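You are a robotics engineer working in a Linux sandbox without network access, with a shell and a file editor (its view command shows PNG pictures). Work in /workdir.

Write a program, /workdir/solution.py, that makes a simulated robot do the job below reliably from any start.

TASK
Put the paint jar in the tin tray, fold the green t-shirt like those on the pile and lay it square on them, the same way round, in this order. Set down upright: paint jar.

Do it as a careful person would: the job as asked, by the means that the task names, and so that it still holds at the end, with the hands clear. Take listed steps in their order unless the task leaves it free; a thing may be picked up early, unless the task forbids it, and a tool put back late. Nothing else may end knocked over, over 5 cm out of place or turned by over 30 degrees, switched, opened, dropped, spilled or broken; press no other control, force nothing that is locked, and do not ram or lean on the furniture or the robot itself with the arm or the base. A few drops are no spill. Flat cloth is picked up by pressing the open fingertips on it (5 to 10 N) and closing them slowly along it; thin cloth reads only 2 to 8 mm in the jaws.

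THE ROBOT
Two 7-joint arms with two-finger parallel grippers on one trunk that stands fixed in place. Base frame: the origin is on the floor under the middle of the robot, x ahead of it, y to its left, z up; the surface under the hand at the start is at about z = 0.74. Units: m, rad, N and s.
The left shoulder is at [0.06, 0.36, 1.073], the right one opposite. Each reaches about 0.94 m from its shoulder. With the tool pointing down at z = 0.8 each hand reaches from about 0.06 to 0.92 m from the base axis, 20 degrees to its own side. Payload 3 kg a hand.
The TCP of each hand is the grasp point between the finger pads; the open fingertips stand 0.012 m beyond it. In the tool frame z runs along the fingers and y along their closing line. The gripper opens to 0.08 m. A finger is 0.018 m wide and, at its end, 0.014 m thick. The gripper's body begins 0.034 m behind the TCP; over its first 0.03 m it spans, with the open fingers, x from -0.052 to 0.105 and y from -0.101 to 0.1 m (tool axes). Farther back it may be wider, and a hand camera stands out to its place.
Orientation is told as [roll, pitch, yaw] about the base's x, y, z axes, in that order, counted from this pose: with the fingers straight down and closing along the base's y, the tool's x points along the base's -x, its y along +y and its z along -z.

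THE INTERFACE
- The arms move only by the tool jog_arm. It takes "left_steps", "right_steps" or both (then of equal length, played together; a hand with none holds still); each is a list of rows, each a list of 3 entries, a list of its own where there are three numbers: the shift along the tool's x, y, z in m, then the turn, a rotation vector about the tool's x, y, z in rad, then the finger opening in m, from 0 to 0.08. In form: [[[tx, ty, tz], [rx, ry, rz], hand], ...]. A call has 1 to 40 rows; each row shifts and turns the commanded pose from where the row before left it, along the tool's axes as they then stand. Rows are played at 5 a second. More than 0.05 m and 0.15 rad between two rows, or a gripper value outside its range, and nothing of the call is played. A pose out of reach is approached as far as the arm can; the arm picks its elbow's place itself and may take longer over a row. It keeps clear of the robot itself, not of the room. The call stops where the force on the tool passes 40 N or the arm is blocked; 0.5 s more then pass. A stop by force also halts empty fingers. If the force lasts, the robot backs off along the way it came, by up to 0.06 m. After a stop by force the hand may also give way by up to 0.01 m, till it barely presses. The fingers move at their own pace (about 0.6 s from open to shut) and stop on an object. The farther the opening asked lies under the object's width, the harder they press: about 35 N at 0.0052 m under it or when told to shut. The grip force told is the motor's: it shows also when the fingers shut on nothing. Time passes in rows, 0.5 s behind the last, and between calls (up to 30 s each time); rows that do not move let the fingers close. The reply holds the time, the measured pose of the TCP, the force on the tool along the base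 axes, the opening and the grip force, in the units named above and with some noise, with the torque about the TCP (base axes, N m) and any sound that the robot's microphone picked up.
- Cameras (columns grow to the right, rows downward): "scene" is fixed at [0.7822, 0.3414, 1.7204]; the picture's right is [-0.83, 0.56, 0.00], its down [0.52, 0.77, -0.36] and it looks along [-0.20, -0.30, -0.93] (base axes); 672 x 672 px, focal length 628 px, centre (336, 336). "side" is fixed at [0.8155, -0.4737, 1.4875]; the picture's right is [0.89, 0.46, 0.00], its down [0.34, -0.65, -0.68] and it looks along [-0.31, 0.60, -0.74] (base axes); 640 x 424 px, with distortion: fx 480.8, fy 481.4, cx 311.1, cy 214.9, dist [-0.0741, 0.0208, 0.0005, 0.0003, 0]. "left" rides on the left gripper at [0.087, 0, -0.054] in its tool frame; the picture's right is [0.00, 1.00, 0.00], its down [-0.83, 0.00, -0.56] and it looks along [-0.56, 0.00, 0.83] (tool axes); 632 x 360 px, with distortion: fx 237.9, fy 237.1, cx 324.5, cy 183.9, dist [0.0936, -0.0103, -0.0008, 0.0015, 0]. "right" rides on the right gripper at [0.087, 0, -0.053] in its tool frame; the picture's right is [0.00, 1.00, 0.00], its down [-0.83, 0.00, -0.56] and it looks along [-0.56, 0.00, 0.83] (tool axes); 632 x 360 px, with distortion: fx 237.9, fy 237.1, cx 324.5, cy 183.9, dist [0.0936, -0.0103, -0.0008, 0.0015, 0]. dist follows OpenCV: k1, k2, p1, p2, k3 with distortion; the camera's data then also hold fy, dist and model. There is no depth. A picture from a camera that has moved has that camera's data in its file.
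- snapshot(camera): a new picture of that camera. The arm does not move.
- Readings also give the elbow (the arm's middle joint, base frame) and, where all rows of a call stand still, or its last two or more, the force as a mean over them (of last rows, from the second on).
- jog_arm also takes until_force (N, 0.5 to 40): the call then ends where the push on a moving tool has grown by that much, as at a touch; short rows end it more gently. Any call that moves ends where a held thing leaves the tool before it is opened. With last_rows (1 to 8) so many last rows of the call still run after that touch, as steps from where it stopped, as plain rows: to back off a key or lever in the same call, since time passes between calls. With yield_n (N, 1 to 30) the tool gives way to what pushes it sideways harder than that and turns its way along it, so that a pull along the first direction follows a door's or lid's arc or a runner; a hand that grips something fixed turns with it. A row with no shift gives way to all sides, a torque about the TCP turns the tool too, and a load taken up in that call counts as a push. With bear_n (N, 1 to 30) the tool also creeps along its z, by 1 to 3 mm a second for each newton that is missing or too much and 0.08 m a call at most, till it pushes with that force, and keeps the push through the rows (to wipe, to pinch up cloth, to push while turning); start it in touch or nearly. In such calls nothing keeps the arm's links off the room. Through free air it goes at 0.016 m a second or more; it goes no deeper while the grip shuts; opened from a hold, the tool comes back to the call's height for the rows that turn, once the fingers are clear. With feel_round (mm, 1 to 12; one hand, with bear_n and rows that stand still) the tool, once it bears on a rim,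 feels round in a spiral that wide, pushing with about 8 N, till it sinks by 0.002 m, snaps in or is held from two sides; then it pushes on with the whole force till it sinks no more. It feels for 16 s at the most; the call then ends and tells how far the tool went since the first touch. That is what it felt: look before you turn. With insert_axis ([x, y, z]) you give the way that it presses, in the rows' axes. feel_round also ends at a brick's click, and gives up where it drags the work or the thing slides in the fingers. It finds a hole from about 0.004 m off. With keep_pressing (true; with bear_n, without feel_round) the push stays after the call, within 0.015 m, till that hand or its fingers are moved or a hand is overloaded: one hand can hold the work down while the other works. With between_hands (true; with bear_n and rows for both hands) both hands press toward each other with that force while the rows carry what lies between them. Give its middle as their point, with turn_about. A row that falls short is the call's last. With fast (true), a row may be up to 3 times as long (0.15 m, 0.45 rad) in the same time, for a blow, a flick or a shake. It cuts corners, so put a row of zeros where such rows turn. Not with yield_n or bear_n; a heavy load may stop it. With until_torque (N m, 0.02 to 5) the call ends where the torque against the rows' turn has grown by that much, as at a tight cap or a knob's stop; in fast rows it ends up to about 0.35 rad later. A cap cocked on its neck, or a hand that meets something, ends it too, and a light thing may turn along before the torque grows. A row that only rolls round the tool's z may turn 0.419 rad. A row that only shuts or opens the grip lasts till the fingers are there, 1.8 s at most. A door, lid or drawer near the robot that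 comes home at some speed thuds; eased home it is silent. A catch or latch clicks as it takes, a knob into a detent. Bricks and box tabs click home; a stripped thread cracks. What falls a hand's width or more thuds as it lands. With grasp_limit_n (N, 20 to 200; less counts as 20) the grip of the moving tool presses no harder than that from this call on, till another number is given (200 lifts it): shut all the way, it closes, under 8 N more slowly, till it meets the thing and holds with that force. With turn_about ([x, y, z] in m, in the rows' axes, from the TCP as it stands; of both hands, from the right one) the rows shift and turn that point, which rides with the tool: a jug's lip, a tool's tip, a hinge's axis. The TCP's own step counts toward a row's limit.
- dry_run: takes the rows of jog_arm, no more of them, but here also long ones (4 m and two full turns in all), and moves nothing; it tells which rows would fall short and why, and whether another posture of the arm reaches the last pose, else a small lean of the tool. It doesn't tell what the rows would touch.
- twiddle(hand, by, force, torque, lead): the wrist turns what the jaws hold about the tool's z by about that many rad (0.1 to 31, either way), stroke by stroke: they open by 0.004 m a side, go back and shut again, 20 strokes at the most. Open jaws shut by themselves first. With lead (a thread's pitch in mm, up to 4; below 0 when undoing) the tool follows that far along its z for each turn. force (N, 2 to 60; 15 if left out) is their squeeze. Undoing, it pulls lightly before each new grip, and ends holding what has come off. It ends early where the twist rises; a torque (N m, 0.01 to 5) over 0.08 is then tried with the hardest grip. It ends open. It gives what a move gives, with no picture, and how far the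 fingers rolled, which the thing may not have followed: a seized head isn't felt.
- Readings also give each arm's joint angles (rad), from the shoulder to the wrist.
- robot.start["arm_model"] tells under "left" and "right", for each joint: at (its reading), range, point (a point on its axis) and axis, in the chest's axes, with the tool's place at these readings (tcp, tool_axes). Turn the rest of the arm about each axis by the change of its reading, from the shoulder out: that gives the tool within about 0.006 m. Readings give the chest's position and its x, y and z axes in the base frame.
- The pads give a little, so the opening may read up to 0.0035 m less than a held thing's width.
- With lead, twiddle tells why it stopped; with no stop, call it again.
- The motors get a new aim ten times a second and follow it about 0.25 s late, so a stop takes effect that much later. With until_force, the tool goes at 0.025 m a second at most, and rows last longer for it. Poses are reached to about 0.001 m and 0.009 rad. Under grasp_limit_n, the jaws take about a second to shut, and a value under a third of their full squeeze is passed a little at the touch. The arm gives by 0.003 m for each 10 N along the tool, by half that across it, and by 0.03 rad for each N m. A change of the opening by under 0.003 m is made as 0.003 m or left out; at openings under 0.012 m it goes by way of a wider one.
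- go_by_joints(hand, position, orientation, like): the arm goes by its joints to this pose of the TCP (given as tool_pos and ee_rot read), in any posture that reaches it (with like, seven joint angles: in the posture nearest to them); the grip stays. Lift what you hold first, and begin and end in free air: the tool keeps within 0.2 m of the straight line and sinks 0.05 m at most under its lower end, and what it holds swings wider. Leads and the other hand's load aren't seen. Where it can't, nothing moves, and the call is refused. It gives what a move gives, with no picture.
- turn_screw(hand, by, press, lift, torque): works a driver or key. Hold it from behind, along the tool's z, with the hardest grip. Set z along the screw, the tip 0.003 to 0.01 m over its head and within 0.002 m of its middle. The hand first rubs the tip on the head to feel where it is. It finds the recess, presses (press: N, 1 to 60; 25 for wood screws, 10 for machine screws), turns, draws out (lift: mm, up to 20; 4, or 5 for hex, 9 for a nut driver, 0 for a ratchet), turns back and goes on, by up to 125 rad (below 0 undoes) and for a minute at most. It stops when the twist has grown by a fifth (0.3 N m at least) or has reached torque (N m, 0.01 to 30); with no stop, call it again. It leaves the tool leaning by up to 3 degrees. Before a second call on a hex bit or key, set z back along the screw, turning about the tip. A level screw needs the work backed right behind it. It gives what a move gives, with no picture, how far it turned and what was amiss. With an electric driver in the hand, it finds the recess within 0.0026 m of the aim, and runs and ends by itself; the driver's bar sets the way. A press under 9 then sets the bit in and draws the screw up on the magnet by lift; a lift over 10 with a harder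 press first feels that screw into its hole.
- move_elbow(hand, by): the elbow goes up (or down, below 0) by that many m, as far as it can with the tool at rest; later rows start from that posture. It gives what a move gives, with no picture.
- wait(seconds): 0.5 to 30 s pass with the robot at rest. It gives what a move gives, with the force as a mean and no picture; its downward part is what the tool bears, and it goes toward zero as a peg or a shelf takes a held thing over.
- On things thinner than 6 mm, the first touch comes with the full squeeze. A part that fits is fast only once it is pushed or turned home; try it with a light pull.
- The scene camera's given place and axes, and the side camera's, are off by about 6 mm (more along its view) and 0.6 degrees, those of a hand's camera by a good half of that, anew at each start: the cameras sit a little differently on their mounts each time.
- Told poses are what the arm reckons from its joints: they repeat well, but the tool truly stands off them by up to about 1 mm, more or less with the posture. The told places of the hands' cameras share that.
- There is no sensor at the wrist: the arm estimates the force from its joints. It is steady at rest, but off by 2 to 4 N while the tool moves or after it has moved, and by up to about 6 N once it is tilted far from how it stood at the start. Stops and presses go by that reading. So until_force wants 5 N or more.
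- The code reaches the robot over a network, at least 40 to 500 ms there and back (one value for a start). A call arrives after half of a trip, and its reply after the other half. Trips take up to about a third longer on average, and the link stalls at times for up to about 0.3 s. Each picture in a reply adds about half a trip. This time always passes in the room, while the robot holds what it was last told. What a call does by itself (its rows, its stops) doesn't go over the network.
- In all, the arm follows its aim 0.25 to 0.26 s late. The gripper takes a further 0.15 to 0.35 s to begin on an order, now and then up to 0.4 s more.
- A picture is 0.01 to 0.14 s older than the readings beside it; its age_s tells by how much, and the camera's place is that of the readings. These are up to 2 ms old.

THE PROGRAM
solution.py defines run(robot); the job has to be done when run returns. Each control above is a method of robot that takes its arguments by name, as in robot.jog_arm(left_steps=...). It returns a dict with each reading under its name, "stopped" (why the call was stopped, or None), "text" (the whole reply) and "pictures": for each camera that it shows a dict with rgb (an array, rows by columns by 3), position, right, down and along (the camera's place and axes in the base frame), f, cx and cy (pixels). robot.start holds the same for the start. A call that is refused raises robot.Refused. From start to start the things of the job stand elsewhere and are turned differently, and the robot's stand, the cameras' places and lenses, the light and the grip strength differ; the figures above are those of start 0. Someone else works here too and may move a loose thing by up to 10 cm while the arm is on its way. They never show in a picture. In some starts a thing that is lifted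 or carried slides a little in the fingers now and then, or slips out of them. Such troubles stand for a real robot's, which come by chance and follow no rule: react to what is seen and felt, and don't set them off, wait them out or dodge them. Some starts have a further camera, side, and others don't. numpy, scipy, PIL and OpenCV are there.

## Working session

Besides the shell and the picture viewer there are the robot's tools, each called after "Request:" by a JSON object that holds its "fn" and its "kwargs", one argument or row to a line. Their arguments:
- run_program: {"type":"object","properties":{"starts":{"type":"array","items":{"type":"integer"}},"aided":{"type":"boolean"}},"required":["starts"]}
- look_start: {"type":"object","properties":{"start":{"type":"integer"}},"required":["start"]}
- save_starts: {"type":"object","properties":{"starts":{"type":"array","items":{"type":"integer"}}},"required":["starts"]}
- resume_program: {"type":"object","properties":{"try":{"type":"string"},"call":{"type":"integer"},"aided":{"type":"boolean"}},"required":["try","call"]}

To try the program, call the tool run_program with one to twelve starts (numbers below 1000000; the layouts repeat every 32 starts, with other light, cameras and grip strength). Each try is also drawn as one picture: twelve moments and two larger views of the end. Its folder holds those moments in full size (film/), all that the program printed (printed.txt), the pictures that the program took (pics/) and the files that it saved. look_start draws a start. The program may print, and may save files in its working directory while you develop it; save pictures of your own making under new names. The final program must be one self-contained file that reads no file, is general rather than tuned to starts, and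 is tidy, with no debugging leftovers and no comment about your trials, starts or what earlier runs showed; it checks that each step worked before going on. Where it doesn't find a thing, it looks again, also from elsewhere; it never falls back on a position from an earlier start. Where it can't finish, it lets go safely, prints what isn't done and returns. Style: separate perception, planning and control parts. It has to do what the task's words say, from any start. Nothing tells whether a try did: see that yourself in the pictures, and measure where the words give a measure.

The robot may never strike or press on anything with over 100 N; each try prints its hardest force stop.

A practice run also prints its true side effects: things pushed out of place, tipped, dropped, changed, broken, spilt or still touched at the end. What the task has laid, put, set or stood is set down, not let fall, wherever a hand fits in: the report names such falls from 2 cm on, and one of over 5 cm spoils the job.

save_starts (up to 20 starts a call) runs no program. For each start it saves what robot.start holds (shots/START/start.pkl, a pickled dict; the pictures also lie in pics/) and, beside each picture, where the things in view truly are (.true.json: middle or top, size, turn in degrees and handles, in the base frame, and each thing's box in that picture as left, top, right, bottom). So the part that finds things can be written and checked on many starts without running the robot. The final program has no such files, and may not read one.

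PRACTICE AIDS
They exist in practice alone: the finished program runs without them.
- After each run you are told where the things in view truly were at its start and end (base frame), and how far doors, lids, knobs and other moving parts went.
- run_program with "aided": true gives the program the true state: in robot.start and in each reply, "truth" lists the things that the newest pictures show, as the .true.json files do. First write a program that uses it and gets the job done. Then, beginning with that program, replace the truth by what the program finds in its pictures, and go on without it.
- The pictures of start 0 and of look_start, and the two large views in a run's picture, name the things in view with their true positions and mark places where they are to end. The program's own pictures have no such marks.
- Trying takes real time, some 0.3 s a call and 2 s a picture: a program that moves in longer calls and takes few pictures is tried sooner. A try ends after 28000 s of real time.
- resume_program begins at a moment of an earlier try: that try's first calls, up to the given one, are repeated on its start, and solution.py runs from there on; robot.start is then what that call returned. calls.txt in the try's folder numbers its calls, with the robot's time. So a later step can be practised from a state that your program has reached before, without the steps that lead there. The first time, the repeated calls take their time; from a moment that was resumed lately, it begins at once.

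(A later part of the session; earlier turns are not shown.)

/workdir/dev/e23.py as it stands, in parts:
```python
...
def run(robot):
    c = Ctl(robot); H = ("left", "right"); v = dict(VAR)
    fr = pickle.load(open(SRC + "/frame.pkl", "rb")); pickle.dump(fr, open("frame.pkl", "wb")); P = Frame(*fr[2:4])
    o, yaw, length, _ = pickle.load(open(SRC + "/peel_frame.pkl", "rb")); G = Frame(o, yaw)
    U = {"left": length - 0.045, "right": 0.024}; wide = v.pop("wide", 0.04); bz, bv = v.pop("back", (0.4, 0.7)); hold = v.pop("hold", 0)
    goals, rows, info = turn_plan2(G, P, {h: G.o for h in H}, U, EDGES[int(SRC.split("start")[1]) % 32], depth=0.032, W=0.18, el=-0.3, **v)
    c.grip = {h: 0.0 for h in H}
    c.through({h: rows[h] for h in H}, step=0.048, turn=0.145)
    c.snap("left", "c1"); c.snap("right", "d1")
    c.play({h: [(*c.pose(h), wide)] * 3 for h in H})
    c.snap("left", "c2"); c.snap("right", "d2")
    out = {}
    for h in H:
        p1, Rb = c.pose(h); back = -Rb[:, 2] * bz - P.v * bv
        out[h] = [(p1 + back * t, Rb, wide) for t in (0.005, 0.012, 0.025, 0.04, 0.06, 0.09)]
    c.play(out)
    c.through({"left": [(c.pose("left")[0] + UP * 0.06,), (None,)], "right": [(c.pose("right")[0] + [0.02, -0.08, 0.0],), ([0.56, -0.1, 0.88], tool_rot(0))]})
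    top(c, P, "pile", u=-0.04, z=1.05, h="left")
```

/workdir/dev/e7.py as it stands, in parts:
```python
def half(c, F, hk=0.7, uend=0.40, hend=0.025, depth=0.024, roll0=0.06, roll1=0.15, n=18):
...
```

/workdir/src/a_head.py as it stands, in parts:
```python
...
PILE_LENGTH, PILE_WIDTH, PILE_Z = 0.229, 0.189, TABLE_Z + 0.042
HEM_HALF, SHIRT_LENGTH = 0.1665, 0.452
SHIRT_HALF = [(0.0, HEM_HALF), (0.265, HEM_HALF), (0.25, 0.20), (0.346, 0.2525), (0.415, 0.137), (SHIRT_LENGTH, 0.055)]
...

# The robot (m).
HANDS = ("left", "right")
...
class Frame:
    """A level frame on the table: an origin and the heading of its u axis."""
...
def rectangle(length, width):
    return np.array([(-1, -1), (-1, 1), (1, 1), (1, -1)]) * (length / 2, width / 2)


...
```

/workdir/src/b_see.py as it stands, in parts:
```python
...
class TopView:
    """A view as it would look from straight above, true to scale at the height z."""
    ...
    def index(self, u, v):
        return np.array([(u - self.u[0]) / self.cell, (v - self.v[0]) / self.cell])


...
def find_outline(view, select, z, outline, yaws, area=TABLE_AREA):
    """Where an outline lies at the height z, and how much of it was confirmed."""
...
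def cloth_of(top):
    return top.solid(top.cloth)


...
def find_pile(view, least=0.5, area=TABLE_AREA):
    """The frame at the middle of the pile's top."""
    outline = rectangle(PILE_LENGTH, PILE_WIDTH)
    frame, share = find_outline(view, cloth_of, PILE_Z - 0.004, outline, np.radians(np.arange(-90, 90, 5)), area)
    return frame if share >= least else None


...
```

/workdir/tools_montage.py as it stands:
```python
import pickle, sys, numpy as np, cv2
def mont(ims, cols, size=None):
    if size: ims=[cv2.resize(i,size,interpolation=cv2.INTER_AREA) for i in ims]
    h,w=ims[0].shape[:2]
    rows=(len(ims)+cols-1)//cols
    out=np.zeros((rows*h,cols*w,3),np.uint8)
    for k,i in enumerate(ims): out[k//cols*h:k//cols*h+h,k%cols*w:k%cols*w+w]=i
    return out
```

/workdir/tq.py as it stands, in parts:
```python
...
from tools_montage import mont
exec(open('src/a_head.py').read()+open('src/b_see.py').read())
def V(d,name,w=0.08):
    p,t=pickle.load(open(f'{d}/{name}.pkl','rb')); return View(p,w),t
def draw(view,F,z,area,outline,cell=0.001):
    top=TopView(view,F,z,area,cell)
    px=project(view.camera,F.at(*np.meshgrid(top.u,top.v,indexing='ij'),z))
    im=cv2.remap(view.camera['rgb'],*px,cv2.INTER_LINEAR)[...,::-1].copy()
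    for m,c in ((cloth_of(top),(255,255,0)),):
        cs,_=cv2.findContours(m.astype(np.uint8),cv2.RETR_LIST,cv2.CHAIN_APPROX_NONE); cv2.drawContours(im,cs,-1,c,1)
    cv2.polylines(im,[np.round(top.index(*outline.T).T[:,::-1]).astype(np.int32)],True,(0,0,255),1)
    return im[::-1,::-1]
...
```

View /workdir/tmp/a.png

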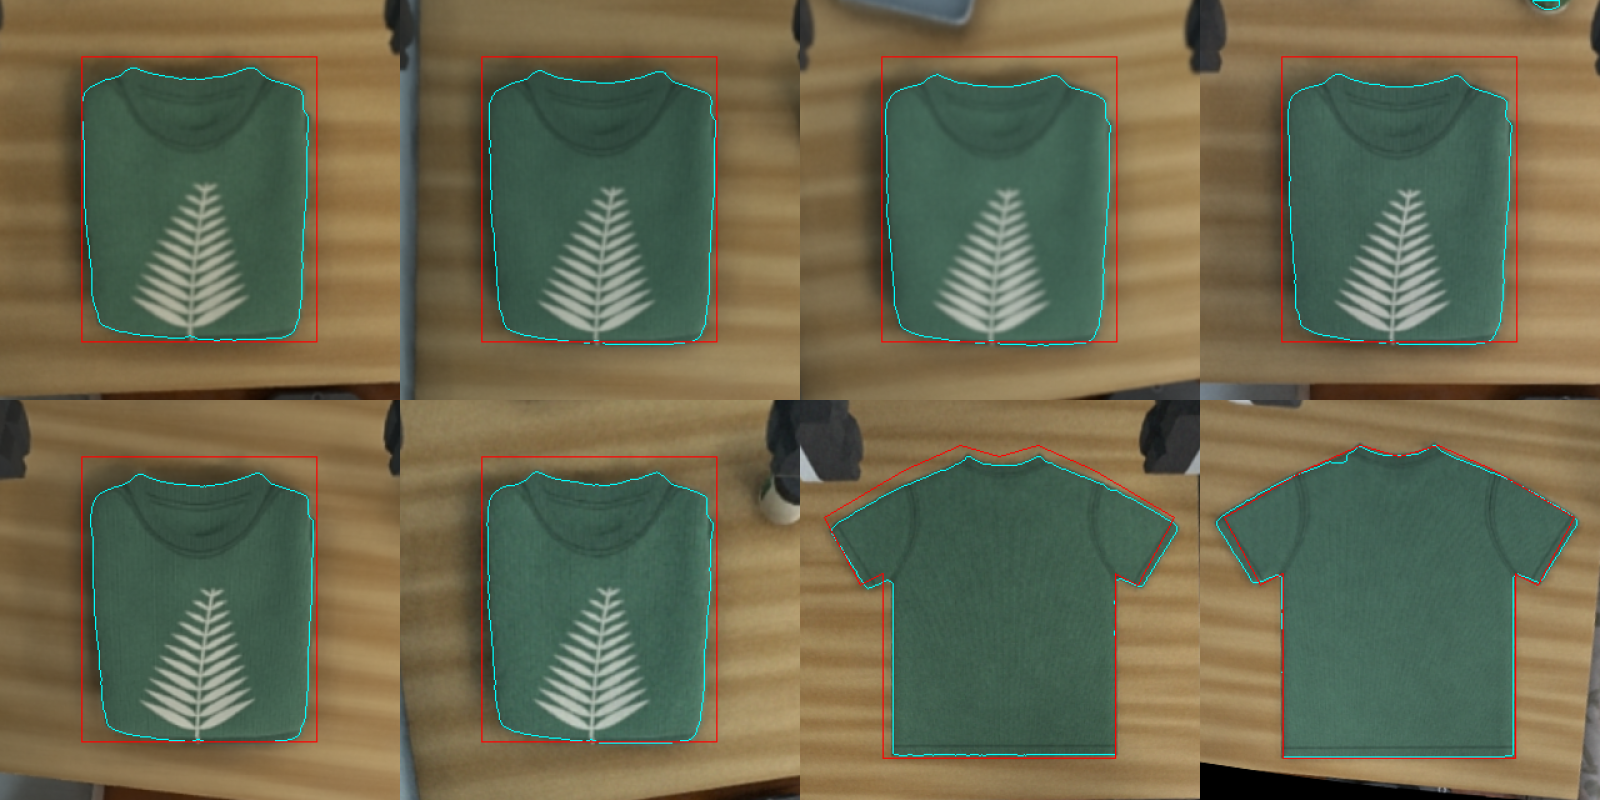

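```bash
cd /workdir && cat > tr.py <<'EOF'
from tq import *
ds=sorted(glob.glob('runs/029_*')+glob.glob('runs/030_*'))
for name,fn,z,area,eps in (('pile',T.pile,0.772,((-.16,.16),(-.16,.16)),2.0),('surveyR',T.shirt,0.744,((-.06,.516),(-.288,.288)),2.5)):
    ms=[];ss=[]
    for d in ds:
        n=int(d.split('start')[1]); top=TopView(V(d,name)[0],Frame(*fn(n)),z,area); ms.append(cloth_of(top)); ss.append(top.seen)
    m=(np.sum(ms,0)/np.maximum(np.sum(ss,0),1)>0.5).astype(np.uint8)
    c=max(cv2.findContours(m,cv2.RETR_LIST,cv2.CHAIN_APPROX_NONE)[0],key=len); c=cv2.approxPolyDP(c,eps,True)[:,0]
    print([(round(top.u[i],3),round(top.v[j],3)) for j,i in c])
EOF
python3 tr.py | sed 's/np.float64//g'
```

```text
[((-0.112), (-0.076)), ((-0.1), (-0.083)), ((-0.075), (-0.086)), ((0.065), (-0.091)), ((0.072), (-0.087)), ((0.085), (-0.087)), ((0.094), (-0.062)), ((0.105), (-0.047)), ((0.095), (-0.012)), ((0.096), (0.015)), ((0.105), (0.053)), ((0.099), (0.06)), ((0.089), (0.085)), ((0.075), (0.091)), ((-0.006), (0.09)), ((-0.083), (0.084)), ((-0.101), (0.078)), ((-0.109), (0.062)), ((-0.115), (0.014)), ((-0.113), (0.003)), ((-0.116), (-0.004)), ((-0.116), (-0.062))]
[((0.004), (-0.164)), ((0.254), (-0.165)), ((0.26), (-0.175)), ((0.25), (-0.199)), ((0.253), (-0.208)), ((0.325), (-0.254)), ((0.339), (-0.255)), ((0.346), (-0.247)), ((0.398), (-0.154)), ((0.431), (-0.071)), ((0.443), (-0.052)), ((0.429), (-0.007)), ((0.43), (0.017)), ((0.442), (0.053)), ((0.43), (0.071)), ((0.392), (0.166)), ((0.36), (0.219)), ((0.358), (0.228)), ((0.337), (0.255)), ((0.325), (0.252)), ((0.25), (0.203)), ((0.26), (0.171)), ((0.254), (0.164)), ((0.001), (0.16)), ((0.0), (-0.158))]
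```

```bash
cd /workdir && python3 - <<'EOF'
import re
s=open('src/a_head.py').read()
a=s.index('HEM_HALF, SHIRT_LENGTH'); b=s.index('# The robot (m).')
s=s[:a]+'''HEM_HALF, SHIRT_LENGTH = 0.165, 0.444
SHIRT_HALF = [(0.0, HEM_HALF), (0.259, HEM_HALF), (0.25, 0.204), (0.335, 0.259), (0.398, 0.156), (0.431, 0.071),
              (SHIRT_LENGTH, 0.053), (0.429, 0.01)]
PILE_HALF = [(-0.114, 0.06), (-0.1, 0.081), (0.0, 0.089), (0.08, 0.09), (0.089, 0.083), (0.105, 0.05), (0.095, 0.01)]
SHIRT_OUTLINE, PILE_OUTLINE = (np.array(half + [(u, -v) for u, v in half[::-1]]) for half in (SHIRT_HALF, PILE_HALF))

'''+s[b:]
open('src/a_head.py','w').write(s)
s=open('src/b_see.py').read()
s=s.replace('''    outline = rectangle(PILE_LENGTH, PILE_WIDTH)
    frame, share = find_outline(view, cloth_of, PILE_Z - 0.004, outline, np.radians(np.arange(-90, 90, 5)), area)
''','''    frame, share = find_outline(view, cloth_of, PILE_Z - 0.01, PILE_OUTLINE, np.radians(np.arange(-90, 90, 5)), area)
''')
open('src/b_see.py','w').write(s)
EOF
python3 tp.py | cut -c1-75
cat > ts.py <<'EOF'
from tq import *
ims=[]
for d in sorted(glob.glob('runs/026_*'),key=lambda d:int(d.split('start')[1])):
    try: v,t=V(d,'peel',0.005); o,yaw,ln,ev=pickle.load(open(d+'/peel_frame.pkl','rb'))
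    except Exception as e: print(d,e); continue
    im=draw(v,Frame(o,yaw),0.744,((-.04,.28),(-.16,.16)),rectangle(ln,2*ev)+(ln/2,0)).copy()
    cv2.putText(im,d.split('start')[1],(3,15),0,0.5,(0,255,255),1); ims.append(im)
cv2.imwrite('tmp/a.png',mont(ims,6,(260,260)))
EOF
python3 ts.py; grep -h "a1" runs/026_*/printed.txt
```

```text
 0 sh   2.5  -1.7  -0.0  pile   4.3   2.8   0.1    3.2   3.3   0.3  tray  -
 1 sh   1.9  -0.5  -0.5  pile  -0.1  -4.3  -0.2   -0.1  -2.3   0.1  tray   
 2 sh  -2.8  -8.9   0.4  pile  -6.6  -2.4   0.2   -3.9  -2.7   0.5  tray   
 3 sh  -1.1  -2.1   0.0  pile  -0.1  -0.0  -0.6   -2.1   1.1   0.1  tray   
 4 sh   4.3   1.4   0.2  pile   1.5  -1.2  -0.5   -1.8   0.1  -0.3  tray   
 5 sh   4.5  -1.4   0.3  pile  -5.5  -3.6  -0.1   -3.6  -4.6   0.0  tray   
 6 sh  -2.4   0.8   0.1  pile  -0.0   4.5  -0.1   -0.1   5.8  -0.3  tray  -
 7 sh  -0.2  -4.0  -0.1  pile   1.3  -5.8   0.4   -0.7  -3.1   0.9  tray   
 8 sh   0.3  -2.7   0.1  pile  -0.6   4.2  -0.4    0.0   2.2   0.0  tray  -
 9 sh   1.6   3.3   0.1  pile  -3.0  -1.2  -0.6   -5.1  -2.3  -0.8  tray   
10 sh   3.1   0.5   0.1  pile   5.3  -0.4  -0.5    2.7  -1.0  -0.2  tray  -
11 sh   2.4  -5.6   0.2  pile   1.0  -2.0  -0.8   -0.3   0.2  -0.2  tray   
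13 sh   2.1   3.5  -0.2  pile   3.5   0.2  -0.6   -1.0  -0.6   0.2  tray   
17 sh  -1.4  -1.5  -0.1  pile        None          5.0  -1.7   0.6  tray   
18 sh  -2.3   0.5  -0.3  pile  -1.0   1.2  -0.0   -0.7   1.6  -0.1  tray  -
19 sh  -1.0   4.7   0.0  pile  -1.0   2.2   0.2   -2.8   1.1  -0.5  tray  -
22 sh  -1.1  -3.8   0.1  pile   4.4   3.6  -0.2    1.6   0.8  -0.1  tray   
24 sh   0.5  -2.4   0.1  pile   1.5  -0.4   0.5    0.8   0.4   0.5  tray  -
27 sh  -2.8  -2.5   0.1  pile  -2.8   1.7  -1.3   -1.2   0.2  -0.0  tray  -
28 sh   2.1   3.8   0.0  pile   3.4   1.2  -1.0    0.2  -0.6  -0.1  tray  -
29 sh   0.1   1.9   0.1  pile   2.0  -6.0   0.0    4.4  -4.0   0.5  tray   
31 sh   2.5   0.1  -0.1  pile  -0.1  -1.8  -0.5   -3.4  -0.3   0.5  tray   
('a1 0.00', array([0.36, 0.42]), [0.0074, 0.0059])
('a1 0.85', array([0.15, 0.3 ]), [0.0044, 0.0044])
('a1 0.00', array([0.38, 0.3 ]), [0.0062, 0.0043])
('a1 0.80', array([0.36, 0.33]), [0.0061, 0.007])
('a1 0.75', array([0.36, 0.33]), [0.0049, 0.0054])
('a1 0.85', array([0.39, 0.37]), [0.0087, 0.0057])
('a1 0.00', array([0.34, 0.38]), [0.0084, 0.0056])
('a1 0.00', array([0.38, 0.33]), [0.0065, 0.0058])
('a1 0.60', array([0.37, 0.34]), [0.0067, 0.0052])
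('a1 1.00', array([0.34, 0.32]), [0.0056, 0.0034])
('a1 0.20', array([0.37, 0.3 ]), [0.0072, 0.0047])
('a1 0.05', array([0.37, 0.28]), [0.0105, 0.0047])
```

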